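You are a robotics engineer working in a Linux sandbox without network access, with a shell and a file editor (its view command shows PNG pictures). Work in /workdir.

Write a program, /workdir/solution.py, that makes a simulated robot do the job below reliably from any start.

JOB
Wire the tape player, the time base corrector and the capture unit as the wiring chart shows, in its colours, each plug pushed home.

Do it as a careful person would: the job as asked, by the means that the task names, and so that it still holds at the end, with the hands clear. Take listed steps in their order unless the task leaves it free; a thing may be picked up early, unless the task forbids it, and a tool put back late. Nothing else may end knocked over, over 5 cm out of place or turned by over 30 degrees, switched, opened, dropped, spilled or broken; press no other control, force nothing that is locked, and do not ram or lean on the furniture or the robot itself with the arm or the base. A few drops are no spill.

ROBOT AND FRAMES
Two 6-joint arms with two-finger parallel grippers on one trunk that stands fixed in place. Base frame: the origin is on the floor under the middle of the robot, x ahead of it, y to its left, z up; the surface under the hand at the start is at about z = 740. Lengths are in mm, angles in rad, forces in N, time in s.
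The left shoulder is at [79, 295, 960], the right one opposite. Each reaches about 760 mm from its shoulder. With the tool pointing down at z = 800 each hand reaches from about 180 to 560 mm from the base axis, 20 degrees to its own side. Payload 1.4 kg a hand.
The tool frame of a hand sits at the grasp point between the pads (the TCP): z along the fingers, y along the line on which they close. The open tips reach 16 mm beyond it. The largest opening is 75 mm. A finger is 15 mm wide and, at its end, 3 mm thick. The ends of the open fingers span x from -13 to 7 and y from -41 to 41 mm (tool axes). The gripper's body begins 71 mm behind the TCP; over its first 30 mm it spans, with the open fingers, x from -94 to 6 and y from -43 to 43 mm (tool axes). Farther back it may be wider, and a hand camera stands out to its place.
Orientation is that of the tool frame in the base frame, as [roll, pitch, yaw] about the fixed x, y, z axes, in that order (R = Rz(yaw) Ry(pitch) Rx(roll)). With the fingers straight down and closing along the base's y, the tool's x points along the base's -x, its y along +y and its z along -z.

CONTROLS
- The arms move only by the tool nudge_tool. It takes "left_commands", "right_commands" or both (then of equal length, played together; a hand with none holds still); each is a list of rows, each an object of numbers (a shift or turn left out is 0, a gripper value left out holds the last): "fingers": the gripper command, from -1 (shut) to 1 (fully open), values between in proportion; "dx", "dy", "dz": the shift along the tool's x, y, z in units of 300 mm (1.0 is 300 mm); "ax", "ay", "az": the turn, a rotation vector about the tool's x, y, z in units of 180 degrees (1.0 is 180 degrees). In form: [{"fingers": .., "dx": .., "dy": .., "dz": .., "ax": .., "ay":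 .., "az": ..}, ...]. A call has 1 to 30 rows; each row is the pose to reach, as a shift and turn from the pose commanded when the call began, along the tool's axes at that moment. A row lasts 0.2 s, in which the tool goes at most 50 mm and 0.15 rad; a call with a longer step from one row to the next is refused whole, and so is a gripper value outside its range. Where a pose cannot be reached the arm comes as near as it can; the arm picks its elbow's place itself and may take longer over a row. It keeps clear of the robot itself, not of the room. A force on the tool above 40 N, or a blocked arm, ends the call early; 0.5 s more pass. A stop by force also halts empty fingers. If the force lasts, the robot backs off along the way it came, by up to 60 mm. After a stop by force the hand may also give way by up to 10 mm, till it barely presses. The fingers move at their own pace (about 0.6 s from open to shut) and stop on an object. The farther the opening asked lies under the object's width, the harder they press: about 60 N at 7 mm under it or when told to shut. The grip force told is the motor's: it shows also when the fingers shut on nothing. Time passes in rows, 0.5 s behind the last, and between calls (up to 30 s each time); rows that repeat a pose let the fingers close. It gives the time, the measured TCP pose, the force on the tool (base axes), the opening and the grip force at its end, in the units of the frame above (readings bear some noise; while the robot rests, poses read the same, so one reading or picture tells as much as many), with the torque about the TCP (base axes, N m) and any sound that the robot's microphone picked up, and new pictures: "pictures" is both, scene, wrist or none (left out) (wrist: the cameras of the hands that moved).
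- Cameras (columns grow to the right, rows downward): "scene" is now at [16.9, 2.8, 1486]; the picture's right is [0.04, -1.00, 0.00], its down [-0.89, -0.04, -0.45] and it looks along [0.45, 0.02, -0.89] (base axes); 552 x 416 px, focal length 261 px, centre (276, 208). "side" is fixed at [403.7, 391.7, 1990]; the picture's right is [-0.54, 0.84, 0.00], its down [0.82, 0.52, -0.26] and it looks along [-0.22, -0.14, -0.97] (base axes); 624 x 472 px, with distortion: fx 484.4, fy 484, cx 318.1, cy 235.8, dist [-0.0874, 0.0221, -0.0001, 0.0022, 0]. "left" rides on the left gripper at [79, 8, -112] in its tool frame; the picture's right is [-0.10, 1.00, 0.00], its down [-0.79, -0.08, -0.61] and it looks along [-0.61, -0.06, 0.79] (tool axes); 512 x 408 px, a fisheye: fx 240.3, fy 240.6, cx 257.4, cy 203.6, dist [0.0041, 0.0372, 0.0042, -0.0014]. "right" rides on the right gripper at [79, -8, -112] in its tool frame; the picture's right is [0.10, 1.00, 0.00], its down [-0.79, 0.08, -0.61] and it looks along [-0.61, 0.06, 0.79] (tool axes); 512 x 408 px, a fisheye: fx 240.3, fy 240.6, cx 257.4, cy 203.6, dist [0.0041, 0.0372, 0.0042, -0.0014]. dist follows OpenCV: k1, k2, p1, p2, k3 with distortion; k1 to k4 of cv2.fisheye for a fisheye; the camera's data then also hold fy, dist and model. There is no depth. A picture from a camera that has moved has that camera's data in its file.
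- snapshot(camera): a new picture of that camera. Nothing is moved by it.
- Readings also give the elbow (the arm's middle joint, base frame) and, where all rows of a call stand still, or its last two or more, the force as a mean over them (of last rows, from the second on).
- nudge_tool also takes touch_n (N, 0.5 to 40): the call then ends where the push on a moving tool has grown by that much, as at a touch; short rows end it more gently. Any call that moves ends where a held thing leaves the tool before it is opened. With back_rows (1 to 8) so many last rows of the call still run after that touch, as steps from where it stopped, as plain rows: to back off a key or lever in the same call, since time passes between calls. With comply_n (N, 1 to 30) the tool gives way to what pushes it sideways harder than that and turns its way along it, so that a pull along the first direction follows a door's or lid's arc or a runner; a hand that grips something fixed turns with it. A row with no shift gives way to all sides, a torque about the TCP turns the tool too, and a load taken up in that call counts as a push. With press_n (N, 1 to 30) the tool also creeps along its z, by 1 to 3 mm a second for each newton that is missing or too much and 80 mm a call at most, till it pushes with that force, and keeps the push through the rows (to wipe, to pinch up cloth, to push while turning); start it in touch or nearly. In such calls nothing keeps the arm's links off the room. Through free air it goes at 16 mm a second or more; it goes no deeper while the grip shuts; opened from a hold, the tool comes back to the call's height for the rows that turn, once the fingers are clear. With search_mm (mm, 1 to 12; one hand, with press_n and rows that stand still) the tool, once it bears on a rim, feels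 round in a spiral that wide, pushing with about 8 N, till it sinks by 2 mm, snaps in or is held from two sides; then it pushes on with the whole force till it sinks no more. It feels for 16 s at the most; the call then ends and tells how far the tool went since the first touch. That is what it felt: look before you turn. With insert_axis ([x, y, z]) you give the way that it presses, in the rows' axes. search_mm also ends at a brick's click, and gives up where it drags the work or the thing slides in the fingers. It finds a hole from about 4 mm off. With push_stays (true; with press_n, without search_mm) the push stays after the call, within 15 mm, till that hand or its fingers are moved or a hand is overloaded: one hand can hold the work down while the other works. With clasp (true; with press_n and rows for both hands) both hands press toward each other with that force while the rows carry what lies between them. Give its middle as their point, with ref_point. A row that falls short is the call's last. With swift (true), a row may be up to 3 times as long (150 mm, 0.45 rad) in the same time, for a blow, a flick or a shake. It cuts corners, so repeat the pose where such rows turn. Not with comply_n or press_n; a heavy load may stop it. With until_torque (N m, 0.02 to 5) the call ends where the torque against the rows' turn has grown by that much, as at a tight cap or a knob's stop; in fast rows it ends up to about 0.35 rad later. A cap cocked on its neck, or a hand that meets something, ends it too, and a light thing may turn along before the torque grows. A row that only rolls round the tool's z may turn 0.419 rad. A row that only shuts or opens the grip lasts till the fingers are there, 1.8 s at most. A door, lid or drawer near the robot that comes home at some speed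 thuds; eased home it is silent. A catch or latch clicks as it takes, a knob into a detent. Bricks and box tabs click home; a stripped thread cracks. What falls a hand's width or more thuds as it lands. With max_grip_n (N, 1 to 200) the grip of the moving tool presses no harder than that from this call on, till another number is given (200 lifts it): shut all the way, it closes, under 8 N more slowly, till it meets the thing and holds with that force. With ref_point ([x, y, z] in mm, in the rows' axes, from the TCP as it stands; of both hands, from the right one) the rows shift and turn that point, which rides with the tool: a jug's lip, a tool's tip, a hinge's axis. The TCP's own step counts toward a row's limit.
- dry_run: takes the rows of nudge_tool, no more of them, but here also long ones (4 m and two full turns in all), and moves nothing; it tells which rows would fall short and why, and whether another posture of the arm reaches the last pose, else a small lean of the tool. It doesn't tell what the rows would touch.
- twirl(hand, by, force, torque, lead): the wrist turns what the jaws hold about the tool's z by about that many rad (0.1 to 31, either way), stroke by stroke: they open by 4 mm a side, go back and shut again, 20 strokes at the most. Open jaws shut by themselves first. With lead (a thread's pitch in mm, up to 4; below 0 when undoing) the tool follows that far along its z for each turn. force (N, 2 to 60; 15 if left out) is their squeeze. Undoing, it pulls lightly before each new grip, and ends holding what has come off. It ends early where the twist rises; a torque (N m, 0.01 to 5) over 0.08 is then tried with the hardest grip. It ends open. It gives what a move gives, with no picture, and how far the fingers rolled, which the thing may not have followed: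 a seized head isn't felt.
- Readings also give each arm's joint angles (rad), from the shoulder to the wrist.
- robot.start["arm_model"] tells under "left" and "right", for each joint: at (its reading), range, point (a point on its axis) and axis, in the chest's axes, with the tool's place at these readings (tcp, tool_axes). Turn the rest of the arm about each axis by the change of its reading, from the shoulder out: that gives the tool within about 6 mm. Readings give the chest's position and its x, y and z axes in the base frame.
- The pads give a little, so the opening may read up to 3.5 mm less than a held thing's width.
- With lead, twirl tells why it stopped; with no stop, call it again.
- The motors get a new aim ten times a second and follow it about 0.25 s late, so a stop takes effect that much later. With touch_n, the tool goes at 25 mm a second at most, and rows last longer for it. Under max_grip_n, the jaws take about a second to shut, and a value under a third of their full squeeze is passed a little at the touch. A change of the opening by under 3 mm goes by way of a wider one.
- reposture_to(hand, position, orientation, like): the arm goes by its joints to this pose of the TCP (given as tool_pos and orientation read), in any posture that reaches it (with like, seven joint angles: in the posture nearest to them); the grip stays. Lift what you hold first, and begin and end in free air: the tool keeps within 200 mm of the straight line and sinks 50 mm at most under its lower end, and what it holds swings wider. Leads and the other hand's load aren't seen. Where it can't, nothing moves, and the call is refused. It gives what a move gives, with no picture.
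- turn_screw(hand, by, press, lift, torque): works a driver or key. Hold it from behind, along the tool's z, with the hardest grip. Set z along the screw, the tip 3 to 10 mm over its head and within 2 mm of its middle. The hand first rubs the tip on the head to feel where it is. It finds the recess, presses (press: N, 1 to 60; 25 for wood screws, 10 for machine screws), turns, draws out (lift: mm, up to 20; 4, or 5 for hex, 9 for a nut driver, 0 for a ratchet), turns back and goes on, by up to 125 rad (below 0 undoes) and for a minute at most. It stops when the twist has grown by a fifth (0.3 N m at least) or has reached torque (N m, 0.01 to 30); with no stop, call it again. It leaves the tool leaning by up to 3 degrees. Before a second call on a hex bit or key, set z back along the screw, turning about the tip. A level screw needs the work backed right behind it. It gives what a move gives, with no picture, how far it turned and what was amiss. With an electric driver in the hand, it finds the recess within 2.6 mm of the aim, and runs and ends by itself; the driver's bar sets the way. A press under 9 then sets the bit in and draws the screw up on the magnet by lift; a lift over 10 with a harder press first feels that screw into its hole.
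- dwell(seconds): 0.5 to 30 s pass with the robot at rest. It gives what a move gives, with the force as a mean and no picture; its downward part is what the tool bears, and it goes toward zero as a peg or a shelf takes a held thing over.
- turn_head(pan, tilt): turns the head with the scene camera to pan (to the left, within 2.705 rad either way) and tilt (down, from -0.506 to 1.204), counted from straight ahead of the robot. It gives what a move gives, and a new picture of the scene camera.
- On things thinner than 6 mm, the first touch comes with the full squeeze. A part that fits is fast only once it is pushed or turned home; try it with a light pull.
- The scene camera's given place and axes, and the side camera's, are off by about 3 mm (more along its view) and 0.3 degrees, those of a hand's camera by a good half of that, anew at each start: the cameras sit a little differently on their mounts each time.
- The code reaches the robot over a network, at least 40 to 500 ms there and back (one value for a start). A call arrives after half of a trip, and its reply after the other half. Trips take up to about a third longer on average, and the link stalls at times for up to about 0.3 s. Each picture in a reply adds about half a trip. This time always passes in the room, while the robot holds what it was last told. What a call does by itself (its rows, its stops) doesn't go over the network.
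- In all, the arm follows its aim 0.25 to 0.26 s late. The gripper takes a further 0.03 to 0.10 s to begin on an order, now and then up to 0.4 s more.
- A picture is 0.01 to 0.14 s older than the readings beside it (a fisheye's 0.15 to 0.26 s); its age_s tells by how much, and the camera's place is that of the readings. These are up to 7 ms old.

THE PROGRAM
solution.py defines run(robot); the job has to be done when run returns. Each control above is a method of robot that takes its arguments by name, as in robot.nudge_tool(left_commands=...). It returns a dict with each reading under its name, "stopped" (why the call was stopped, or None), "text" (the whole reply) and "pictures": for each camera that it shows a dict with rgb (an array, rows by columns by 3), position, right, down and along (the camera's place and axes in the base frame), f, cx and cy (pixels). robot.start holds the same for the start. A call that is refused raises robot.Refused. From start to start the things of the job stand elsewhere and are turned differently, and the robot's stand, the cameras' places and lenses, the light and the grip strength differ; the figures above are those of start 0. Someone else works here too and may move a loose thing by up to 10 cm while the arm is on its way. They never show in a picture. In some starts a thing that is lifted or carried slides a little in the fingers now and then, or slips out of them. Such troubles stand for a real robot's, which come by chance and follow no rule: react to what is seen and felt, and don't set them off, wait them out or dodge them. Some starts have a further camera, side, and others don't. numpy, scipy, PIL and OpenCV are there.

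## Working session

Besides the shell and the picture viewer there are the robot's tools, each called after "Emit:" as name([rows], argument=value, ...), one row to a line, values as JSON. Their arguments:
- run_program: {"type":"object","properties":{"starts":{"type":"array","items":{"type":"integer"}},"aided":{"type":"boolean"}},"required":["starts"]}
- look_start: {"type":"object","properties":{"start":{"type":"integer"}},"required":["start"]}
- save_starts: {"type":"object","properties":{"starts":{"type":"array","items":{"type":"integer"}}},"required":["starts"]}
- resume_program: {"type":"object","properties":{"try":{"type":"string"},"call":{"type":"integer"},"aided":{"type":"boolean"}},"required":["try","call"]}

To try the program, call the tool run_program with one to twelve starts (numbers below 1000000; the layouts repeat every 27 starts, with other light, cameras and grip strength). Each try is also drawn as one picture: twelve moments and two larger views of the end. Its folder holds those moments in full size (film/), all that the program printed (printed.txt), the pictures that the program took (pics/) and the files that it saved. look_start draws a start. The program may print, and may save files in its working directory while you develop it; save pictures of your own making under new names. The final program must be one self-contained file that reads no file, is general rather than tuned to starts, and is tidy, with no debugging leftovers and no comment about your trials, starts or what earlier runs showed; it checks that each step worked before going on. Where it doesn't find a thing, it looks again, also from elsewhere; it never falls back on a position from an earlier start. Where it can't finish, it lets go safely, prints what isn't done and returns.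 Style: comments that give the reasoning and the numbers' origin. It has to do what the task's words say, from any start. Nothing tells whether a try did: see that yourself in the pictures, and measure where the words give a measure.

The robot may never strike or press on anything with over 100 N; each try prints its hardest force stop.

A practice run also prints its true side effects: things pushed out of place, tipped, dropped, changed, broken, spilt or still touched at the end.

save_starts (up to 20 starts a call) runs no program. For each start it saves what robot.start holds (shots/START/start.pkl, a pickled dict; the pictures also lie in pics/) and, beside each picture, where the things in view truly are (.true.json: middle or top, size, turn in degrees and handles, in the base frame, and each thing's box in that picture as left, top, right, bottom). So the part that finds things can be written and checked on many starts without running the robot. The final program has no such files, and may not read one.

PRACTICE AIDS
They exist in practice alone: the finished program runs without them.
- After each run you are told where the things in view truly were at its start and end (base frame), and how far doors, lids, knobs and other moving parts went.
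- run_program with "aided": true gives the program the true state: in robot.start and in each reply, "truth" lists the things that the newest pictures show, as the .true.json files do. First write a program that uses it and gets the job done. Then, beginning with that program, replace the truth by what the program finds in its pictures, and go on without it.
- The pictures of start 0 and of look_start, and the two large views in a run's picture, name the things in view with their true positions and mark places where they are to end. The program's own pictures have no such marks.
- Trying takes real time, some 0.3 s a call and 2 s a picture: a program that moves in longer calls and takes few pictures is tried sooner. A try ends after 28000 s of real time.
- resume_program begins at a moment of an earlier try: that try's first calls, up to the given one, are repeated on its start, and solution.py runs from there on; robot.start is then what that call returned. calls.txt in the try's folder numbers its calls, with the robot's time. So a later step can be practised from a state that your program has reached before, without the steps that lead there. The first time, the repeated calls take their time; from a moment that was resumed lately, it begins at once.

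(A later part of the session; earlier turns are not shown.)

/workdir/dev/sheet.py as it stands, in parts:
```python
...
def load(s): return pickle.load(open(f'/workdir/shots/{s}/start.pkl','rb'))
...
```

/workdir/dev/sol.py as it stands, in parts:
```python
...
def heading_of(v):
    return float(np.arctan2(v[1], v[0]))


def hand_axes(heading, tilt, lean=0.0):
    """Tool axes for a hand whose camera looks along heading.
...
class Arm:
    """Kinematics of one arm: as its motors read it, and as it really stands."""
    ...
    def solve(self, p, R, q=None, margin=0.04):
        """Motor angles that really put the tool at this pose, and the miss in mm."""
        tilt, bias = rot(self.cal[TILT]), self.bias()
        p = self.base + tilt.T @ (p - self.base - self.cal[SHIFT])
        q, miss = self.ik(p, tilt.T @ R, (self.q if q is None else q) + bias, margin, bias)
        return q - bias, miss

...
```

```bash
cd /workdir/dev/parts; cat 30_row*; cat ../build.py ../t.sh ../s.sh ../u.py ../vw.py ../devlog.py
```

```text
# ---------------------------------------------------------------- the row of units

# The three units are screwed down side by side with their fronts in one plane.
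# Each socket from left to right: name, ring colour, distance from the first
# (mm), the width of its label (mm) and its unit. All measured in hand-camera pictures.
SOCKETS = [
    ("player L OUT", "white", 0.0, 28, 0),
    ("player R OUT", "red", 50.7, 29, 0),
    ("player TIMECODE", "grey", 104.6, 49, 0),
    ("player VIDEO OUT", "yellow", 161.5, 50, 0),
    ("corrector VIDEO OUT", "yellow", 258.1, 50, 1),
    ("corrector VIDEO IN", "yellow", 329.9, 42, 1),
    ("capture VIDEO IN", "yellow", 425.3, 42, 2),
    ("capture L IN", "white", 487.9, 19.5, 2),
    ("capture R IN", "red", 538.5, 20, 2),
]
SOCKET_S = np.array([s[2] for s in SOCKETS])
SOCKET_Z = TABLE_Z + 35.0
LABEL_RISE = 20.8
ROW_MIDDLE = 270.0
# Each unit: from and to along the row, height of its top over the table, colours of panel and print.
UNITS = [(-37, 198, 92, (115, 103, 88), (45, 40, 35)),
         (221, 367, 76, (36, 44, 66), (125, 120, 115)),
         (390, 576, 82, (36, 34, 32), (125, 120, 115))]
UNIT_DEPTH = 125
RING_RGB = {"white": (160, 150, 140), "red": (100, 40, 35), "grey": (68, 63, 61), "yellow": (122, 96, 42)}


def mark_picture(socket, label, step, blur):
    """What a socket's ring (or its label, blurred to a bar) looks like from straight ahead."""
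    _, colour, _, width, box = SOCKETS[socket]
    half = (width / 2 + 3, 7) if label else (14, 14)
    fine = step / 4
    s, z = np.meshgrid(*[np.arange(-4 * round(h / step), 4 * round(h / step) + 1) * fine for h in half])
    picture = np.zeros(s.shape + (3,), np.float32) + np.float32(UNITS[box][3])
    if label:
        picture[(np.abs(s) < width / 2) & (np.abs(z) < 4.4)] = UNITS[box][4]
    else:
        for radius, rgb in ((12.6, (30, 28, 26)), (11.3, RING_RGB[colour]), (8, (108, 100, 95)), (3.5, (35, 33, 31))):
            picture[np.hypot(s, z) < radius] = rgb
    return np.ascontiguousarray(cv2.GaussianBlur(picture, (0, 0), blur / fine)[::4, ::4])


def best_match(image, template):
    """Score and sub-pixel offset from the image's middle of the best match; score 0 at the border."""
    scores = cv2.matchTemplate(image, template, cv2.TM_CCOEFF_NORMED)
    _, score, _, (col, row) = cv2.minMaxLoc(scores)
    if not (0 < col < scores.shape[1] - 1 and 0 < row < scores.shape[0] - 1):
        return 0.0, np.zeros(2)
    peak = [at + 0.5 * (a - c) / (a - 2 * b + c - 1e-9)
            for at, (a, b, c) in ((col, scores[row, col - 1:col + 2]), (row, scores[row - 1:row + 2, col]))]
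    return score, np.array(peak) - (np.array(scores.shape[::-1]) - 1) / 2


def search_rings(view):
    """Finds the row with no knowledge of its place: {socket: pixel}, empty if it isn't seen."""
    found, step = [], 1.5
    y, z = np.meshgrid(np.arange(480, -481, -step), np.arange(90, -91, -step) + SOCKET_Z)
    for x in (370, 410, 450, 495, 545, 600):  # trial distances, a tenth apart: the ring's size must fit
        plane = np.stack([np.full_like(y, x), y, z], -1)
        flat = view.sample(view.rgb, plane).astype(np.float32)
        for socket in (0, 1, 2, 3, 4, 6, 7, 8):  # each pairing of ring and panel colour
            template = mark_picture(socket, False, step, 1.5)
            scores = cv2.matchTemplate(flat, template, cv2.TM_CCOEFF_NORMED)
            half = template.shape[0] // 2
            for r, c in zip(*np.nonzero((scores > 0.62) & (scores == cv2.dilate(scores, np.ones((9, 9)))))):
                found.append((scores[r, c], SOCKETS[socket][1], view.pixels(plane[r + half, c + half])))
    rings = []
    for _, colour, pixel in sorted(found, key=lambda f: -f[0]):
        if len(rings) < 20 and all(np.linalg.norm(pixel - other) > 5 for _, other in rings):
            rings.append((colour, pixel))
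    if len(rings) < 5:
        return {}
    pixels = np.array([pixel for _, pixel in rings])
    places = view.at_height(pixels, SOCKET_Z)
    fits = np.array([[c == s[1] or {c, s[1]} == {"white", "grey"} for c, _ in rings] for s in SOCKETS])
    # Any two rings, taken for two sockets, predict all the others.
    best, best_gaps = 0.0, None
    pairs = np.argwhere(fits)
    for i, a in pairs:
        for j, b in pairs[pairs[:, 0] > i + 1]:
            along = (places[b] - places[a]) / (SOCKET_S[j] - SOCKET_S[i])
            if 0.7 < -along[1] < 1.4 and abs(along[0]) < 0.7:
                expected = view.pixels(places[a] + np.outer(SOCKET_S - SOCKET_S[i], along))
                gaps = np.linalg.norm(expected[:, None] - pixels, axis=2) + 99 * ~fits
                score = np.exp(-(gaps.min(1) / 6) ** 2).sum()
                if score > best:
                    best, best_gaps = score, gaps
    if best < 4.2:
        return {}
    return {i: pixels[gaps.argmin()] for i, gaps in enumerate(best_gaps) if gaps.min() < 8}


class Row:
    """The place of the row and the calibration of both arms, in one Kalman filter.

    The rings and labels are landmarks of known spacing, so every picture of them
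    tells where the hand really is. Working in the row's frame makes the arms'
    reading errors of several degrees drop out.
    """

    def __init__(self, arms):
        self.arms = list(arms)
        self.place = np.array([480.0, 0.0, 0.0])  # x, y of the middle, and heading into the panels
        self.cov = np.diag(np.r_[150, 150, 0.3, np.tile(ARM_SPREAD, 2)] ** 2)
        self.plugged = set()
        for arm in self.arms:
            # The fingertips are known to be read within some millimetres in the working area.
            q, _ = arm.solve(np.array([380, 150 * arm.sign, 820]), hand_axes(0, 0.4))
            jac = np.zeros((3, len(self.cov)))
            jac[:, self.columns(arm)] = arm.sensitivity(arm.pose(q)[0], q)[3:]
            gain = self.cov @ jac.T @ np.linalg.inv(jac @ self.cov @ jac.T + 5.0 ** 2 * np.eye(3))
            self.cov -= gain @ jac @ self.cov

    def columns(self, arm):
        return 3 + len(arm.cal) * self.arms.index(arm) + np.arange(len(arm.cal))

    @property
    def heading(self):
        return self.place[2]

    @property
    def inward(self):
        return direction(self.heading)

    def point(self, s, out=0.0, z=SOCKET_Z):
        """World point(s) s along the row from the first socket and out in front of the panels."""
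        s, out, z = (np.asarray(a, float)[..., None] for a in (s, out, z))
        return (np.r_[self.place[:2], 0] + (s - ROW_MIDDLE) * direction(self.heading - np.pi / 2)
                - out * self.inward + z * UP)

    def local(self, points):
        """The inverse of point(): s, out and z."""
        d = np.asarray(points) - np.r_[self.place[:2], 0]
        return d @ direction(self.heading - np.pi / 2) + ROW_MIDDLE, -d @ self.inward, d[..., 2]

    def jacobian(self, view, marks):
        """Predicted pixels of marks (s, z), and their derivative by the filter's state."""
        points = self.point(marks[:, 0], 0, marks[:, 1])
        pixels = view.pixels(points)
        by_point = np.stack([view.pixels(points + 0.1 * e) - pixels for e in np.eye(3)], -1) / 0.1
        moves = np.zeros((len(marks), 3, len(self.cov)))
        moves[:, 0, 0] = moves[:, 1, 1] = 1
        moves[:, :, 2] = np.cross(UP, points - self.point(ROW_MIDDLE))
        camera = view.arm.sensitivity(view.eye)
        turned = np.cross(camera[:3].T[None], (points - view.eye)[:, None]).transpose(0, 2, 1)
        moves[:, :, self.columns(view.arm)] = -camera[3:] - turned
        return pixels, (by_point @ moves).reshape(-1, len(self.cov))

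    def state(self):
        return np.concatenate([self.place] + [arm.cal for arm in self.arms])

    def set_state(self, state):
        self.place = state[:3].copy()
        for arm in self.arms:
            arm.cal = state[self.columns(arm)]

    def absorb(self, view, marks, pixels, noise, prior):
        """Iterated, outlier-proof update from the prior state. Gives the new covariance and the misses."""
        info = np.linalg.inv(self.cov)
        for k in range(12):
            expected, jac = self.jacobian(view, marks)
            miss = np.linalg.norm(pixels - expected, axis=1)
            scale = max(2.0 * noise.min(), 40 * 0.4 ** k)  # tighten slowly, so that a poor start recovers
            weight = np.repeat(1 / noise ** 2 / (1 + (miss / scale) ** 2) ** 2, 2)
            hessian = info + (jac.T * weight) @ jac
            pull = (jac.T * weight) @ (pixels - expected).ravel() + info @ (prior - self.state())
            self.set_state(self.state() + np.linalg.solve(hessian, pull))
            view.place()
        return np.linalg.inv(hessian), miss

    def match_marks(self, view, radius):
        """Rings and labels found within radius (mm) of their expected places: marks, pixels, noise."""
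        step, seen = (0.5 if radius <= 5 else 1.0), []
        for socket, s in enumerate(SOCKET_S):
            for label in (False, True):
                if socket in self.plugged and not label:
                    continue
                z = SOCKET_Z + LABEL_RISE * label
                ray = self.point(s, 0, z) - view.eye
                facing = unit(ray) @ self.inward
                mm_per_pixel = np.linalg.norm(ray) / view.focal[0] / max(facing, 1e-3)
                if mm_per_pixel > 3.5 or facing < 0.35:
                    continue
                template = mark_picture(socket, label, step, np.hypot(0.7 * mm_per_pixel, 1.2 * label + 0.3))
                half = np.array(template.shape[1::-1]) // 2
                ds, dz = np.meshgrid(*[np.arange(-n, n + 1) * step for n in half + int(radius / step)])
                flat = view.sample(view.rgb, self.point(s + ds, 0, z - dz)).astype(np.float32)
                if label:
                    flat = cv2.GaussianBlur(flat, (0, 0), 1.3 / step)
                score, (a, b) = best_match(flat, template)
                ds, dz = np.meshgrid(*[np.linspace(-n, n, 9) * step for n in half])
                outline = self.point(s + a * step + ds, 0, z - b * step - dz)
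                if score > 0.72 and view.sample(view.free, outline).min() > 0.5:
                    seen.append((s, z, *view.pixels(outline[4, 4]), 0.5 if label else 0.25))
        seen = np.array(seen).reshape(-1, 5)
        return seen[:, :2], seen[:, 2:4], seen[:, 4]

    def fix(self, view, search=False):
        """Learns from a picture; gives the number of landmarks that agree."""
        arm, drift = view.arm, self.columns(view.arm)[DRIFT]
        # The drifting part of the offsets is forgotten over some 0.4 rad of travel.
        keep, arm.travel = 0.95 * np.exp(-arm.travel / 0.4), 0.0
        arm.cal[DRIFT] *= keep
        self.cov[drift] *= keep
        self.cov[:, drift] *= keep
        self.cov[drift, drift] += (1 - keep ** 2) * ARM_SPREAD[DRIFT] ** 2
        view.place()
        prior, radii = self.state(), (8, 3)
        if search:
            rings = search_rings(view)
            if not rings:
                return 0
            marks = np.array([(SOCKET_S[i], SOCKET_Z) for i in rings])
            self.absorb(view, marks, np.array(list(rings.values())), np.ones(len(marks)), prior)
        else:
            _, jac = self.jacobian(view, np.array([[self.local(view.tcp)[0], SOCKET_Z]]))
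            if np.trace(jac @ self.cov @ jac.T) > 3.0 ** 2:
                radii = (18, 8, 3)
        for radius in radii:
            marks, pixels, noise = self.match_marks(view, radius)
            if len(marks) < 3:
                break
            cov, miss = self.absorb(view, marks, pixels, noise, prior)
        else:
            good = int((miss < 3 * noise).sum())
            view.miss = miss  #DEV
            if good >= max(3, 0.6 * len(marks)):
                self.cov = cov
                return good
        self.set_state(prior)
        view.place()
        return 0
import sys,glob,os
# build.py [--final] [extra files...]: parts + extra -> solution.py ; also dev/sol.py (with DEV lines)
final='--final' in sys.argv; extra=[a for a in sys.argv[1:] if not a.startswith('--')]
src=''.join(open(f).read() for f in sorted(glob.glob('/workdir/dev/parts/*.py')))
if final:
    src=''.join(l for l in src.splitlines(True) if not l.rstrip().endswith('#DEV'))
else:
    src=src+open('/workdir/dev/devlog.py').read()
    open('/workdir/dev/sol.py','w').write(src)
    src+=''.join(open(f).read() for f in extra)+'\nrun = logged(run)\n'
if '--lib' not in sys.argv: open('/workdir/solution.py','w').write(src)
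#!/bin/bash
# t.sh RUN [maxchars]: one-paragraph story of a run
grep -h "PLAN\|FAILED\|OUTCOME\|NOSNAP\|PUSHED\|HAUL\|heard: [tp]\|passed its limit\|rror\|REFUSED\|] grip " /workdir/runs/$1/notes.txt | python3 -c "
import sys,re
o=[]
for l in sys.stdin:
    c=l[1:].split()[0]; l=l.split('] ',1)[1].strip(); n=re.findall(r'-?\d+\.?\d*',l); f=[float(x) for x in n]
    if l.startswith('PLAN'):
        col=re.search('<(.)',l).group(1); a='L' if 'left' in l else 'R'
        o.append(f'\n[{c}] {n[0]}{col} s{f[7]:.0f},{f[8]:.0f} h{f[4]:.0f} q{f[6]:.2f} {a}'+(f' ({f[9]:.0f},{f[10]:.0f},{f[11]:.0f})@{f[12]:.0f}>{f[13]:.0f},{f[14]:.0f},h{f[16]:.0f}' if l.count('<')>1 else ''))
    elif l.startswith('grip'): o.append('w%.0f'%f[0] if not 11<f[0]<15 else '')
    elif 'NOSNAP' in l: o.append('x%.0f'%f[1])
    elif 'passed its' in l: o.append(f'FORCE{f[1]:.0f}@{c}')
    elif 'heard' in l: o.append(l.split('heard: ')[1].upper()+'@'+c)
    elif 'OUTCOME' in l or 'FAILED' in l: o.append(l.split()[-1])
    else: o.append(l[:50])
s=' '.join(x for x in o if x).replace(' \n','\n')
s=re.sub(r'\n\[\d+\] (\d.) [^\n>]* [LR] home(?=\n|$)',r' |\1 ok',s)
print('$1',s[:${2:-1500}])"
#!/bin/bash
# s.sh RUN [pattern] [width] : key lines of a run's notes
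grep -h "${2:-PLAN\|FAILED\|OUTCOME\|LAID\|NOSNAP\|PUSHED\|TEXT\|rror\|REFUSED}" /workdir/runs/$1/notes.txt | grep -v "TEXT stops so far\|heard: snap$\|arm was blocked; the comm" | sed 's/  */ /g; s/ p-\?0\.[0-9]//g; s/ 747\. \]/]/g; s/\. / /g; s/\.\]/]/g; s/\[ /[/g; s/ s0\.00//g; s/ None None//; s/\([0-9][0-9][0-9]\)\.[0-9]*/\1/g; s/yellow/Y/g; s/white/W/g; s/ red/ R/g; s/<red/<R/g' | cut -c1-${3:-150}
import pickle,cv2,numpy as np,glob,json,os
def log(run): return pickle.load(open(glob.glob(f'/workdir/runs/{run}*/log.pkl')[0],'rb'))
def sheet(ims,fn,n=3,labels=None,scale=1):
    out=[]
    for i,im in enumerate(ims):
        im=np.ascontiguousarray(im[:,:,::-1]).copy()
        if scale!=1: im=cv2.resize(im,None,fx=scale,fy=scale,interpolation=cv2.INTER_CUBIC if scale>1 else cv2.INTER_AREA)
        if labels: cv2.putText(im,str(labels[i]),(5,18),0,0.55,(0,0,255),2)
        out.append(im)
    H=max(i.shape[0] for i in out); W=max(i.shape[1] for i in out)
    out=[cv2.copyMakeBorder(i,0,H-i.shape[0],0,W-i.shape[1],0) for i in out]
    while len(out)%n: out.append(out[0]*0)
    cv2.imwrite('/workdir/dev/v/'+fn,np.vstack([np.hstack(out[i:i+n]) for i in range(0,len(out),n)]))
from scipy.spatial.transform import Rotation as Ro
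from scipy.optimize import least_squares
np.set_printoptions(suppress=True,linewidth=170,precision=2)
def camR(p): return Ro.from_matrix(np.array([p['right'],p['down'],p['along']]).T).as_matrix()
def projc(p,c):
    if p.get('model')=='fisheye':
        r=np.hypot(c[...,0],c[...,1])+1e-9; th=np.arctan2(r,c[...,2]); k=p['dist']
        d=th*(1+k[0]*th**2+k[1]*th**4+k[2]*th**6+k[3]*th**8)
        return np.stack([p['cx']+p['f']*d*c[...,0]/r,p['cy']+p['fy']*d*c[...,1]/r],-1)
    x=c[...,0]/c[...,2]; y=c[...,1]/c[...,2]
    if 'dist' in p:
        k1,k2,p1,p2,k3=p['dist']; r2=x*x+y*y; g=1+k1*r2+k2*r2**2+k3*r2**3
        x,y=x*g+2*p1*x*y+p2*(r2+2*x*x),y*g+p1*(r2+2*y*y)+2*p2*x*y
    return np.stack([p['cx']+p['f']*x,p['cy']+p.get('fy',p['f'])*y],-1)
def proj(p,X,R=None,t=None):
    R=camR(p) if R is None else R; t=p['position'] if t is None else t
    return projc(p,(np.asarray(X,float)-t)@R)
def rect(p,o,a,b,ra,rb,s,R=None,t=None):
    A,B=np.meshgrid(np.arange(*ra,s),np.arange(*rb,s))
    X=np.array(o)+A[...,None]*np.array(a)+B[...,None]*np.array(b)
    u=proj(p,X,R,t).astype(np.float32)
    return cv2.remap(p['rgb'],u[...,0],u[...,1],cv2.INTER_CUBIC)
def truth0(st):
    seen={}
    for f in glob.glob(f'/workdir/shots/{st%27}/pics/*.true.json'):
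        for t in json.load(open(f))['things']: seen[(t['name'],tuple(t['centre']))]=t
    return list(seen.values())
def plugs0(st):
    out=[]
    for t in truth0(st):
        if 'plug' in t['name']:
            c=np.array(t['centre']); a=np.radians(t['yaw']+90); d=np.array([np.cos(a),np.sin(a),0]); d*=np.sign(d[1]*c[1]); out.append((t['name'].split()[0],c,d))
    return out
def LOG(run): return pickle.load(open(sorted(glob.glob(f'/workdir/runs/{run}*/log.pkl'))[0],'rb'))
class views:
    def __init__(s,L): s.L=L['views']
    def __len__(s): return len(s.L)
    def __getitem__(s,i):
        import sol
        v=sol.View.__new__(sol.View); v.__dict__.update(s.L[i]); v.free=v.outside_hand()
        v.smooth=np.dstack([cv2.GaussianBlur(v.rgb.astype(np.float32),(0,0),0.6),v.free]); return v
def outline(v,plug,half=45,scale=4,c=None):
    c=v.pixels(plug.middle) if c is None else c; g=(np.arange(2*half*scale)+.5)/scale-half
    U=np.stack(np.meshgrid(g+c[0],g+c[1]),-1).astype(np.float32)
    im=cv2.remap(v.rgb,U[...,0],U[...,1],cv2.INTER_CUBIC); im=(255*(im/255)**.7).astype(np.uint8)
    sh,_=plug.cover(v.eye,v.rays(U.reshape(-1,2)),.05/240); lab=np.where(sh.max(0)>.5,sh.argmax(0),9).reshape(U.shape[:2]).astype(np.uint8)
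    e=(lab!=np.roll(lab,1,0))|(lab!=np.roll(lab,1,1)); im[e]=(0,255,0); return im
# vw.py RUN v1 v2 ... [-s scale] [-n cols] [-c half] : sheet of logged views (upright)
from u import *
import sys
a=sys.argv[1:]; opt={'-s':1.0,'-n':3,'-c':0}
for k in opt:
    if k in a: i=a.index(k); opt[k]=float(a[i+1]); del a[i:i+2]
ims=[];lab=[]
for x in a:
    if '_start' in x: L=pickle.load(open(f'/workdir/runs/{x}/log.pkl','rb')); r=x; continue
    v=L['views'][int(x)]; im=v['rgb'][::-1,::-1]; h=int(opt['-c'])
    if h: im=im[max(215-h,0):215+h,256-h:256+h]
    ims.append(im); lab.append(f"{r[9:]} V{x} c{v['call']} {v['side'][0]}")
sheet(ims,'vw.png',int(opt['-n']),lab,opt['-s'])


import pickle as _pickle, traceback as _tb, copy as _copy
_LOG = dict(calls=[], views=[], notes=[], pic=0)
np.set_printoptions(suppress=True, linewidth=200, precision=2)
def note(*a, view=None):
    t = [c for c in _LOG['calls'] if 'time_s' in c[2]]
    s = f"[{len(_LOG['calls'])} {t[-1][2]['time_s'] if t else 0:.0f}s] " + ' '.join(f'{x:.2f}' if isinstance(x, float) else str(x) for x in a)
    if view is not None:
        s += f" V{len(_LOG['views'])}"; view.n = len(_LOG['views']); view.call = len(_LOG['calls'])
        _LOG['views'].append({k: _copy.deepcopy(v) for k, v in view.__dict__.items() if k not in ('arm', 'smooth', 'free')} | dict(side=view.arm.side))
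    _LOG['notes'].append(s)
def scene(robot):
    _LOG.setdefault('scenes', []).append((len(_LOG['calls']), robot.snapshot(camera='scene')['pictures']['scene']['rgb']))
class _Rob:
    def __init__(s, r): s._r = r; s.start = r.start; s.Refused = r.Refused
    def __getattr__(s, name):
        def f(**k):
            r = getattr(s._r, name)(**k)
            _LOG['calls'].append((name, k, {a: b for a, b in dict(r).items() if a != 'pictures'}))
            for l in r.get('text', '').splitlines():
                if not l.startswith(('time_s', 'left_', 'right_', 'chest', 'head pan', 'left joints', 'right joints', 'truth', 'stops so far')) and name != 'snapshot': note('   TEXT', l[:300])
            return r
        return f
def logged(run):
    def wrapped(robot):
        try: run(_Rob(robot))
        except SystemExit: pass
        except BaseException:
            note(_tb.format_exc()); print(_tb.format_exc()[-150:])
        finally:
            _LOG['start'] = {a: b for a, b in dict(robot.start).items() if a != 'pictures'}
            open('notes.txt', 'w').write('\n'.join(_LOG['notes']) + '\n'); _pickle.dump(_LOG, open('log.pkl', 'wb'))
    return wrapped
```

```bash
cd /workdir; ls runs | tail -30; ls runs/017_start7 runs/017_start7/film; ls shots/7/pics; cat runs/017_start7/calls.txt | wc -l; tail -3 runs/017_start7/calls.txt
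```

```text
015_start10
015_start20
015_start24
015_start26
015_start37
015_start9
016_start0
016_start1
016_start10
016_start11
016_start12
016_start2
016_start3
016_start4
016_start6
016_start7
016_start8
016_start9
017_start11
017_start13
017_start16
017_start17
017_start2
017_start22
017_start23
017_start3
017_start4
017_start5
017_start6
017_start7
runs/017_start7:
calls.txt
film
film.png
log.pkl
notes.txt
pics
printed.txt
solution.py

runs/017_start7/film:
00_0s.png
01_55s.png
02_109s.png
03_211s.png
04_311s.png
05_435s.png
06_553s.png
07_690s.png
08_811s.png
09_1056s.png
10_1306s.png
11_1559s.png
000_left.json
000_left.png
000_left.true.json
000_right.json
000_right.png
000_right.true.json
000_scene.json
000_scene.png
000_scene.true.json
000_side.json
000_side.png
000_side.true.json
736
734 1554.6 s nudge_tool
735 1554.7 s snapshot
736 1559.0 s nudge_tool
```

```bash
cd /workdir/dev; for s in 2 7 13 23 16 17 11; do ./t.sh 017_start$s 1200; done
```

```text
017_start2 
[10] 5y s8,40 h63 q0.89 L (0,35,-10)@12>319,-18,h-65 |5y ok |3y ok |4y ok |6y ok
[210] 1r s549,55 h-94 q0.91 R (12,35,0)@12>350,200,h25 |1r ok |8r ok
[324] 0w s16,225 h24 q0.90 L (20,15,18)@12>350,240,h25
[345] 0w s79,125 h16 q0.93 L THUD@359 home
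[408] 7w s154,-11 h-32 q0.77 L (20,35,10)@-12>375,80,h0 gone
[420] 7w s153,-12 h-30 q0.81 L (20,35,10)@-12>375,80,h0 gone
[444] 7w s-58,-58 h31 q0.78 L (-25,15,0)@44>376,-60,h0 gone
[507] 7w s154,-10 h-32 q0.78 L (20,35,10)@-12>396,80,h25 gone
[533] 7w s-58,-57 h31 q0.78 L (-25,15,0)@44>376,-60,h-0 gone
[546] 7w s151,-10 h-31 q0.83 L (20,35,10)@-12>376,80,h25 gone
017_start7 
[10] 5y s-21,71 h113 q0.93 R (-20,35,-10)@12>415,-224,h-0 |5y ok |3y ok |4y ok |6y ok
[197] 1r s467,62 h-63 q0.86 R (20,35,10)@12>378,101,h0 |1r ok
[269] 8r s318,131 h-13 q0.82 R x4 x3 x4 x3 x2 x2 x1 missed |8r ok |7w ok
[514] 0w s151,-8 h-31 q0.79 L (25,35,0)@-12>353,160,h0 gone
[541] 0w s80,-13 h-14 q0.75 L (12,35,0)@-12>353,161,h0 gone
[568] 0w s420,252 h-74 q0.74 L gone
[637] 0w s150,-8 h-31 q0.78 L (25,35,0)@-12>354,160,h-0 gone
[664] 0w s80,-13 h-13 q0.76 L (12,35,0)@-12>354,160,h-0 gone
[691] 0w s418,251 h-76 q0.74 L gone
017_start13  |5y ok |3y ok
[87] 4y s529,151 h-122 q0.94 L (25,35,0)@12>421,59,h-0 |4y ok |6y ok
[204] 1r s500,26 h-61 q0.85 L (-20,35,18)@12>381,239,h-0
[233] 1r s163,128 h48 q0.92 L x1 home
[307] 8r s314,284 h-147 q0.74 L (0,35,-10)@12>355,-182,h-25 gone
[337] 8r s349,130 h155 q0.75 R (0,-8,0)@12>355,-102,h-0 gone
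[367] 8r s338,98 h-13 q0.75 R gone |7w ok |0w ok
[510] 8r s312,285 h-143 q0.74 L (0,35,-10)@12>356,-181,h-25 gone
[540] 8r s290,146 h-16 q0.73 R gone
[572] 8r s340,98 h-15 q0.74 R gone
017_start23  |5y ok |3y ok
[95] 4y s462,180 h-114 q0.93 L THUD@116 home
[159] 6y s284,160 h-16 q0.74 R (-20,15,-18)@12>352,-217,h0 gone
[185] 6y s289,151 h-22 q0.75 R (-25,15,0)@12>351,-197,h0 gone
[211] 6y s272,186 h-7 q0.70 R (168,15,0)@12>331,-158,h-45 gone
[243] 1r s583,56 h-126 q0.92 R (180,35,0)@12>328,202,h-65 |1r ok
[314] 8r s512,36 h-43 q0.87 R (25,35,0)@12>332,-238,h-45 w21 failed
[327] 8r s510,35 h-45 q0.89 R (180,-8,0)@-12>332,-238,h-45 w0 failed
[342] 8r s510,35 h-45 q0.89 R (180,-8,0)@12>331,-238,h-45 |8r ok |7w ok
[448] 0w s-35,248 h95 q0.91 L (0,15,18)@12>328,242,h45 FORCE46@452 FORCE0@452 gone
[456] 0w s-35,249 h93 q0.90 L (0,15,18)@-12>328,242,h45 failed
[460] 0w s-35,246 h96 q0.92 L (0,15,18)@-12>328,242,h45 w6 w5 |0w ok
[553] 6y s265,202 h173 q0.72 R gone
[586] 6y s271,180 h-29 q0.69 R (-20,15,-18)@12>351,-158,h0 gone
[612] 6y s283,253 h34 q0.70 R (-20,-8,10)@12>331,-78,h-65 gone
017_start16  |5y ok |3y ok |4y ok |6y ok
[174] 1r s458,59 h-51 q0.86 R (20,35,18)@12>405,124,h1
[203] 1r s98,111 h59 q0.94 L x-22 partly PUSHED 1 9.11 home |8r ok
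[307] 0w s7,240 h-22 q0.95 L (0,-8,0)@12>405,224,h0
[334] 0w s-5,180 h-5 q0.89 L FORCE40@343 FORCE0@343 w18 failed
[349] 0w s-4,179 h-5 q0.91 L (0,15,0)@-12>430,224,h0 w7 w7 THUD@363 THUD@370
[396] 0w s140,-9 h23 q0.74 L (-12,35,0)@-12>405,223,h0 gone
[425] 0w s-68,-91 h33 q0.74 L (-25,35,0)@44>406,223,h0 gone
[454] 0w s256,28 h-77 q0.75 R (180,-8,-18)@-12>376,102,h-25 gone
[525] 0w s255,28 h-90 q0.72 L (0,35,18)@-12>406,223,h0 gone
[559] 0w s418,32 h-80 q0.76 R (0,35,10)@-12>376,162,h0 gone
[590] 0w s145,-10 h-21 q0.72 L (12,35,0)@-12>406,222,h0 gone
017_start17  |5y ok |3y ok |4y ok |6y ok
[166] 1r s657,16 h-56 q0.95 R x-25 partly PUSHED 1 7.68 home
[239] 8r s591,0 h-68 q0.87 R (-25,-8,0)@12>303,-198,h65 w15
[264] 8r s365,128 h3 q0.92 R (0,15,0)@12>347,-38,h0 |8r ok |7w ok
[378] 0w s-14,251 h85 q0.95 R (20,35,18)@44>346,162,h25 w0 failed
[398] 0w s-12,253 h86 q0.91 R (20,35,18)@-12>346,162,h0 w0 failed
[429] 0w s-11,252 h86 q0.91 R (20,35,18)@44>346,163,h25 gone
[446] 0w s-11,252 h85 q0.90 R (20,35,18)@44>346,163,h26 w0 failed
[474] 0w s-11,252 h86 q0.92 R (20,35,18)@12>346,163,h0 gone
[496] 0w s151,-9 h-31 q0.82 L (25,35,0)@-12>346,163,h26 gone
[506] 0w s152,-9 h-32 q0.80 L (20,35,10)@-12>346,163,h0 gone
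[552] 0w s-10,252 h86 q0.93 R (20,35,18)@12>346,162,h0 w0 failed
[583] 0w s-12,252 h86 q0.91 R (20,35,18)@-12>346,162,h0 w0 failed
[610] 0w s-11,252 h86 q0.91 R (20,35,18)@44>346,162,h25 w0 failed
[642] 0w s-12,252 h86 q0.91 R (20,35,18)@12>346,162,h0 w0 failed
[672] 0w s-11,252 h86 q0.91 R (20,35,18)@-12>346,162,h0 gone
[688] 0w s-11,252 h85 q0.91 R (20,35,18)@-12>346,163,h0 w0 failed
[719] 0w s-11,252 h86 q0.91 R (20,35,18)@44>346,163,h25 w0 failed
[746] 0w s-12,253 h88 q0.92 R (20,35,18)@12>346,163,h0 w0 failed
[778] 0w s-12,252 h86 q
017_start11  |5y ok |3y ok |4y ok |6y ok
[159] 1r s642,21 h-95 q0.84 R (20,35,18)@12>379,160,h0 |1r ok |8r ok
[268] 7w s-54,172 h103 q0.95 R (0,35,-10)@12>380,-239,h-45 failed
[278] 7w s-54,172 h104 q0.92 R (-12,35,0)@-12>380,-159,h-25 failed
[288] 7w s-54,172 h104 q0.92 L (-12,35,0)@44>355,-139,h-25 w5 w5
[316] 7w s377,129 h-36 q0.85 R POP@328 home |0w ok
[411] 6y s500,7 h66 q0.85 R (0,35,-18)@12>380,-60,h0 gone
[419] 6y s500,6 h66 q0.85 R (0,35,-10)@-12>355,-200,h25 gone
[445] 6y s156,-7 h-38 q0.76 L (20,35,10)@-12>380,-60,h0 gone
```

View /workdir/runs/017_start7/film.png

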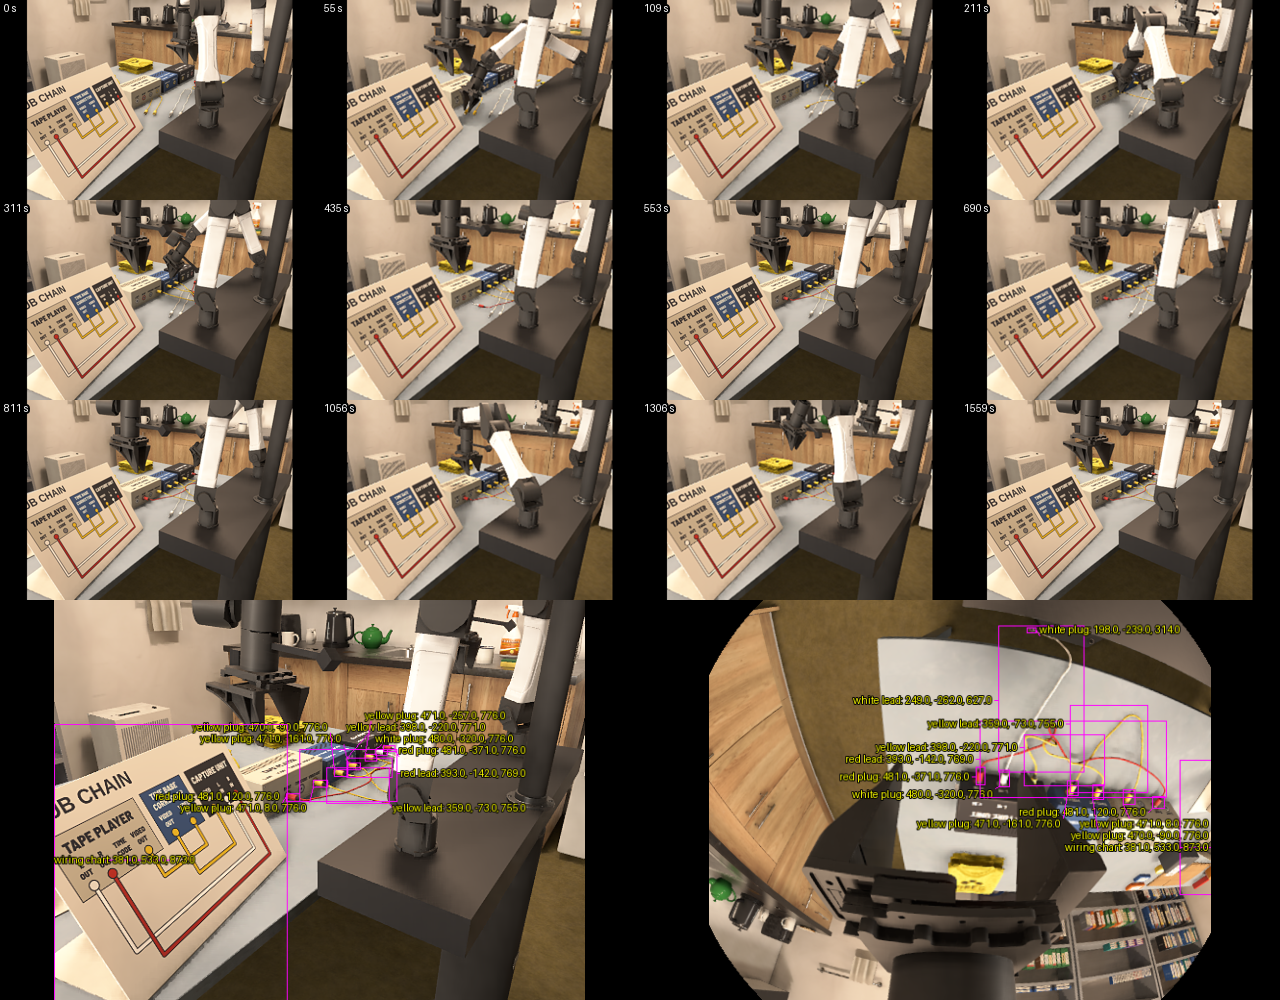

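```bash
cd /workdir/dev; python -c "import mujoco" 2>&1 | tail -1; cat > h1.py <<'E'
import pickle,numpy as np
from sol import *
st=pickle.load(open('/workdir/shots/0/start.pkl','rb'))
arm=Arm(st,'left')
print(np.round(arm.limits,2)); print(np.round(arm.points)); print(np.round(arm.axes,2)); print(arm.tcp, arm.zero)
for y in (295,150,0):
  for x in (280,330,380,430):
    out=[]
    for tilt in (90,110,125,140,155):
        p=np.array([x,y,1000.]); b=heading_of(p-arm.base); q=np.array([-b,0.5,2.0,0.7,1.57,0]); best=0; qb=None
        for z in np.arange(1000,1700,10):
            t=np.radians(min(tilt,35+(z-1000)*0.35))
            q,m=arm.solve(np.array([x,y,z]),hand_axes(b,t),q,0.05)
            if m<1 and q[2]>0.6: best=z; qb=q
        out.append(f'{tilt}:{best}')
    print(x,y,*out, np.round(qb,2))
E
python h1.py
```

```text
[[-2.58  3.02]
 [-1.54  2.06]
 [ 0.45  3.05]
 [-1.54  1.54]
 [ 0.03  3.11]
 [-2.06  2.06]]
[[  60.  300.  919.]
 [  80.  295.  960.]
 [ 121.  285. 1221.]
 [ 366.  227. 1229.]
 [ 406.  218. 1155.]
 [ 368.  227. 1119.]]
[[ 0.    0.   -1.  ]
 [ 0.23  0.97  0.  ]
 [ 0.23  0.97  0.  ]
 [ 0.23  0.97  0.  ]
 [ 0.97 -0.23  0.02]
 [-0.02 -0.01  1.  ]]
[326.19 228.17 987.7 ] [0.23 0.16 1.62 1.35 1.58 0.22]
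280 295 90:1420 110:1500 125:1560 140:1620 155:1660 [ 0.02 -0.1   0.67 -0.14  1.57 -0.  ]
330 295 90:1420 110:1500 125:1560 140:1620 155:1650 [ 0.02 -0.01  0.7  -0.26  1.57 -0.  ]
380 295 90:1420 110:1500 125:1560 140:1610 155:1640 [ 0.01  0.12  0.64 -0.32  1.57 -0.  ]
430 295 90:1410 110:1490 125:1550 140:1590 155:1620 [ 0.01  0.23  0.65 -0.44  1.57 -0.  ]
280 150 90:1420 110:1500 125:1560 140:1620 155:1650 [ 0.6  -0.02  0.72 -0.26  1.57 -0.  ]
330 150 90:1420 110:1500 125:1560 140:1610 155:1640 [ 0.51  0.07  0.7  -0.34  1.57 -0.  ]
380 150 90:1410 110:1500 125:1550 140:1600 155:1620 [ 0.44  0.14  0.76 -0.46  1.57 -0.  ]
430 150 90:1400 110:1480 125:1540 140:1580 155:1600 [ 0.38  0.25  0.73 -0.55  1.57 -0.  ]
280 0 90:1410 110:1490 125:1550 140:1590 155:1620 [ 0.94  0.24  0.63 -0.43  1.57 -0.  ]
330 0 90:1400 110:1480 125:1540 140:1580 155:1600 [ 0.84  0.28  0.7  -0.54  1.57 -0.  ]
380 0 90:1390 110:1470 125:1530 140:1560 155:1580 [ 0.75  0.37  0.68 -0.61  1.57 -0.  ]
430 0 90:1370 110:1460 125:1510 140:1540 155:1550 [ 0.68  0.45  0.72 -0.73  1.57 -0.  ]
```

```bash
cd /workdir/runs; grep -h "TEXT" 01[4-7]*/notes.txt | sed 's/^\[[^]]*\] *TEXT //; s/[-0-9.]\+/N/g' | cut -c1-140 | sort | uniq -c | sort -rn | head -20; grep -c "OUTCOME lost" 01[4-7]*/notes.txt | grep -v ":0"; grep -h "OUTCOME" 01[6-7]*/notes.txt | awk '{print $NF}' | sort | uniq -c; cat 017_start7/printed.txt | head
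```

```text
    386 stopped in row N (left hand): the arm was blocked; the commanded pose is now the measured one
    369 stopped in row N (right hand): the arm was blocked; the commanded pose is now the measured one
    198 heard: snap
    115 right hand out of reach, approached as far as the arm can: row N (row N: the arm would meet the robot's body; short by N mm and N rad)
     30 stopped in row N (left hand): the force on the tool passed its limit at N N (the readings are from after the stop); the commanded pose is no
     27 right hand out of reach, approached as far as the arm can: row N (row N: joint N at its end (N is at the shoulder); short by N mm and N rad)
     15 stopped in row N (right hand): the force on the tool passed its limit at N N (the readings are from after the stop); the commanded pose is n
     13 stopped in row N (right hand): the arm was blocked (hand on something outside); the commanded pose is now the measured one
      8 heard: thud
      6 heard: pop
      3 stopped in row N (right hand): the held thing left the tool; the commanded pose is now the measured one
      3 right hand out of reach, approached as far as the arm can: row N (row N: the arm is stretched; short by N mm and N rad)
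      3 left hand out of reach, approached as far as the arm can: row N (row N: the arm would meet the robot's body; short by N mm and N rad)
      2 heard: thud, thud
      1 stopped in row N (left hand): the force on the tool passed its limit at N N (the readings are from after the stop) (hand on the robot's body
      1 stopped in row N (left hand): the arm was blocked (hand on the robot's body); the commanded pose is now the measured one
      1 stopped in row N (left hand): the arm was blocked (arm near the robot's body); the commanded pose is now the measured one
      1 left hand out of reach, approached as far as the arm can: row N (row N: the arm is stretched; short by N mm and N rad)
      1 left hand out of reach, approached as far as the arm can: row N (row N: joint N at its end (N is at the shoulder); short by N mm and N rad)
    174 home
      1 lost
     18 missed
     15 partly
Not done: no plug is home in player L OUT.
```

```bash
cd /workdir/runs; for r in 017_start7 017_start13 017_start23 017_start2 017_start3 017_start6; do echo $r; grep -h "survey\|OUTCOME" $r/notes.txt | grep -A1 "OUTCOME" | grep -B1 survey | grep -v "^--" | sed 's/  */ /g; s/ p-\?0\.0//g;s/747\. //g' | cut -c1-150 | grep -A1 OUTCOME | grep survey | grep -i "white\|red" | head -3; done
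```

```text
017_start7
[197 383s] survey [ 374.07 -351.07 775. ] [<red [ 415.5 -286.7 ] h-52.9 s0.86>, <red [ 331.3 -146.3 ] h-25.7 s0.81>]
[269 521s] survey [ 341.23 -151.89 ] [<red [ 341.1 -149. ] h-4.3 s0.82>]
[404 753s] survey [ 395.58 -363.95 821.17] [<red [ 394.2 -334.8 ] h-45.7 s0.90>, <red [ 311.4 -197.7 ] h180.0 s0.78>, <red [ 304.7 -195. ] h2.9 s0.71>
017_start13
[204 444s] survey [ 374.79 -197.25 775. ] [<red [ 417.3 -178.8 ] h-85.7 s0.91>, <red [ 453.7 -166.5 ] h-65.7 s0.85>]
[438 1043s] survey [261.07 320.07 ] [<white [251.1 345.4 ] h75.7 s0.93>, <white [373.2 465.5 ] h60.0 s0.70>, <white [221.5 42.9 ] h12.9 s0.69>, <white
[490 1151s] survey [387.77 -15.4 ] [<red [484.2 290.5 ] h57.1 s0.68>]
017_start23
[314 738s] survey [ 326.75 -253.6 775. ] [<red [ 391.2 -237.6 ] h-35.7 s0.87>]
[401 915s] survey [323.31 246.32 775. ] [<white [253.1 278.4 ] h85.7 s0.93>, <white [213.2 284.9 ] h90.0 s0.93>, <white [247.7 307.9 ] h150.0 s0.75>, 
[448 999s] survey [214.1 296.21 ] [<white [187.2 289.5 ] h95.7 s0.91>, <white [192. 140.2 ] h35.7 s0.73>, <white [167.9 157.4 ] h-50.0 s0.73>, <white 
017_start2
[210 450s] survey [ 370.4 -198.91 775. ] [<red [ 426.6 -216.4 ] h-92.9 s0.91>, <red [ 395.7 -213.1 ] h-72.9 s0.89>]
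[280 603s] survey [ 399.05 -225.2 ] [<red [ 362.4 -252.4 ] h-75.7 s0.92>, <red [345.8 -2.9 ] h-147.1 s0.68>]
[322 686s] survey [370.02 300.93 775. ] [<white [294.4 329.3 ] h45.7 s0.74>, <white [450.4 4.3 ] h-87.1 s0.72>, <white [442.4 -89.2 ] h-100.0 s0.69>]
017_start3
[206 417s] survey [ 370.54 -298.02 775. ] [<red [ 455.8 -410.8 ] h147.1 s0.72>, <red [ 371. -148.2 ] h104.3 s0.69>]
[284 578s] survey [ 448.79 -402.89 ] [<red [ 378.8 -348.8 ] h-52.9 s0.92>, <red [ 316.1 -137.7 ] h-115.7 s0.68>]
[327 657s] survey [374.88 201.94 775. ] [<white [287.5 217.5 ] h100.0 s0.97>, <white [255.9 196.2 ] h80.0 s0.77>]
017_start6
[203 406s] survey [ 425.96 -201.68 775. ] [<red [ 443.8 -156.5 ] h-95.7 s0.94>, <red [336.1 -90.1 ] h-90.0 s0.93>]
[304 610s] survey [ 335.76 -106.61 ] [<red [336.7 -93.1 ] h-95.7 s0.94>]
[387 766s] survey [424.04 297.84 775. ] [<white [339.5 243.2 ] h90.0 s0.93>, <white [298. 246.5 ] h77.1 s0.90>, <white [332.9 276.2 ] h170.0 s0.81>, <
```

```bash
cd /workdir/runs; grep -l "left the tool" 01*/notes.txt; grep -h -B3 -A2 "left the tool" 01*/notes.txt | grep -v "send\|  off" | cut -c1-170 | head -30; grep -c "would meet the robot's body" 01[67]*/notes.txt | grep -v ":0"; cd ../dev; for s in 3 4 5 6 22; do ./t.sh 017_start$s 900; done
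```

```text
016_start4/notes.txt
016_start7/notes.txt
017_start6/notes.txt
[670 1387s] LAND 7 0 0 tip [ 0.27  1.19 -2.59] held [7.84 0.69 7.51]
[671 1388s]   press (1, 2) tip [-0.26  1.31 -3.67] F [0.5 0.  0.7]
[672 1391s]    TEXT stopped in row 12 (right hand): the held thing left the tool; the commanded pose is now the measured one
[672 1391s]   rub tip [ -7.2  -29.28  34.51] F [0.9 0.4 0.2]
--
[993 2036s] grip 3.10
[993 2036s]   way 810 False room 17.06 miss 0.00 jump 0.12
[995 2044s]    TEXT stopped in row 13 (right hand): the held thing left the tool; the commanded pose is now the measured one
[995 2044s] LAID <yellow [354.6 -68.2 790.6] h-74.7 p0.7 s0.00> 0.00
--
[314 633s] grip 10.70
[316 635s]    TEXT stopped in row 3 (right hand): the held thing left the tool; the commanded pose is now the measured one
[316 635s] grip 0.10
[317 635s] look right 0 tcp [ 334.95 -102.2   768.57] V53
016_start2/notes.txt:2
016_start7/notes.txt:1
017_start17/notes.txt:114
017_start23/notes.txt:1
017_start3  |5y ok |3y ok
[96] 4y s607,124 h-75 q0.88 R FORCE40@104 FORCE0@104 w17 failed
[111] 4y s606,127 h-78 q0.92 R (0,15,0)@-12>352,-24,h-1 w6 w6 |4y ok |6y ok
[210] 1r s632,7 h-81 q0.84 R (0,15,0)@12>378,17,h25 |1r ok |8r ok |7w ok
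[383] 0w s-4,256 h81 q0.88 L (0,15,0)@12>355,217,h-0 FORCE40@392 FORCE0@392 |0w ok
017_start4  |5y ok |3y ok |4y ok
[130] 6y s495,232 h-93 q0.94 R (0,15,0)@12>403,-183,h-0
[152] 6y s452,120 h-51 q0.92 R x-8 partly PUSHED 6 2.86 home
[213] 1r s629,-26 h-115 q0.91 R (25,15,0)@12>430,-2,h-0 |1r ok |8r ok
[331] 7w s6,176 h106 q0.93 L (-25,35,0)@12>374,-162,h-25 |7w ok |0w ok
017_start5 
[10] 5y s3,39 h61 q0.92 L (0,35,-10)@12>364,39,h-0
[37] 5y s276,11 h-81 q0.90 L (0,35,18)@-12>365,37,h-0 w1 failed
[52] 5y s280,10 h-82 q0.91 R (160,35,-18)@-12>325,78,h-65 FORCE48@59 FORCE0@59 FORCE44@61 FORCE0@61 FORCE41@63 FORCE0@63 w0 failed
[73] 5y s282,9 h-81 q0.91 L (0,35,18)@22>345,38,h-0 FORCE57@78 FORCE0@78 FORCE41@80 FORCE0@80 FORCE41@82 FORCE0@82 w0 failed
[90] 5y s280,10 h-82 q0.91 R (160,35,-18)@-12>325,78,h-65 FORCE40@103 FORCE0@103 w26 failed
[116] 5y s281,8 h-82 q0.91 L (0,15,18)@-12>345,38,h-0 FORCE40@120 FORCE0@120 w0 failed
[136] 5y s280,10 h-83 q0.91 R (160,35,-18)@-12>325,58,h-65 FORCE40@142 FORCE0@142 FORCE40@144 FORCE0@144 FORCE40@146 FORCE0@146 w0 failed
[158] 5y s280,10 h-82 q0.92 R (160,35,-18)@-12>325,78,h-65 w5 w4 |5y ok |3y ok |4y ok |6y ok
[354] 1r s613,-10 h-130 q0.91 R (25,15,0)@12>345,-142,h-25 w0 failed
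[379] 1r s611,-12 h-125 q0.85 R (25,-8,0)@-12>325
017_start6 
[10] 5y s90,92 h103 q0.86 L (-25,35,0)@12>468,-17,h0 |5y ok |3y ok |4y ok |6y ok
[203] 1r s487,93 h-98 q0.94 L (25,35,0)@12>429,242,h0
[236] 1r s58,143 h137 q0.94 L (180,-8,0)@12>449,202,h45 |1r ok
[304] 8r s423,200 h-97 q0.94 R (12,-8,0)@12>376,-238,h0 w11 w0 failed
[323] 8r s423,199 h-94 q0.93 R (12,-8,0)@-12>376,-238,h0 w6 w6 |8r ok
[387] 7w s63,194 h84 q0.93 R (0,35,-18)@12>470,-159,h-65 |7w ok
[456] 0w s33,240 h73 q0.95 L x-2 x-2 home
017_start22 
[10] 5y s-7,84 h106 q0.94 L (-25,35,0)@12>398,-106,h-1 |5y ok |3y ok |4y ok |6y ok |1r ok
[252] 8r s560,19 h-52 q0.83 R (0,35,10)@-12>325,-240,h-45 w4 w2 |8r ok
[317] 0w s79,233 h44 q0.91 L (0,-8,0)@12>355,200,h0 |0w ok
[381] 7w s62,232 h-65 q0.89 L (-12,35,0)@12>355,-139,h-25 FORCE40@391 FORCE0@391 w20 failed
[398] 7w s60,233 h-62 q0.81 L (-12,35,0)@-12>380,-159,h0 w25 failed
[414] 7w s60,234 h-62 q0.82 R (180,15,0)@44>325,-239,h-65 w6 w6 |7w ok
```

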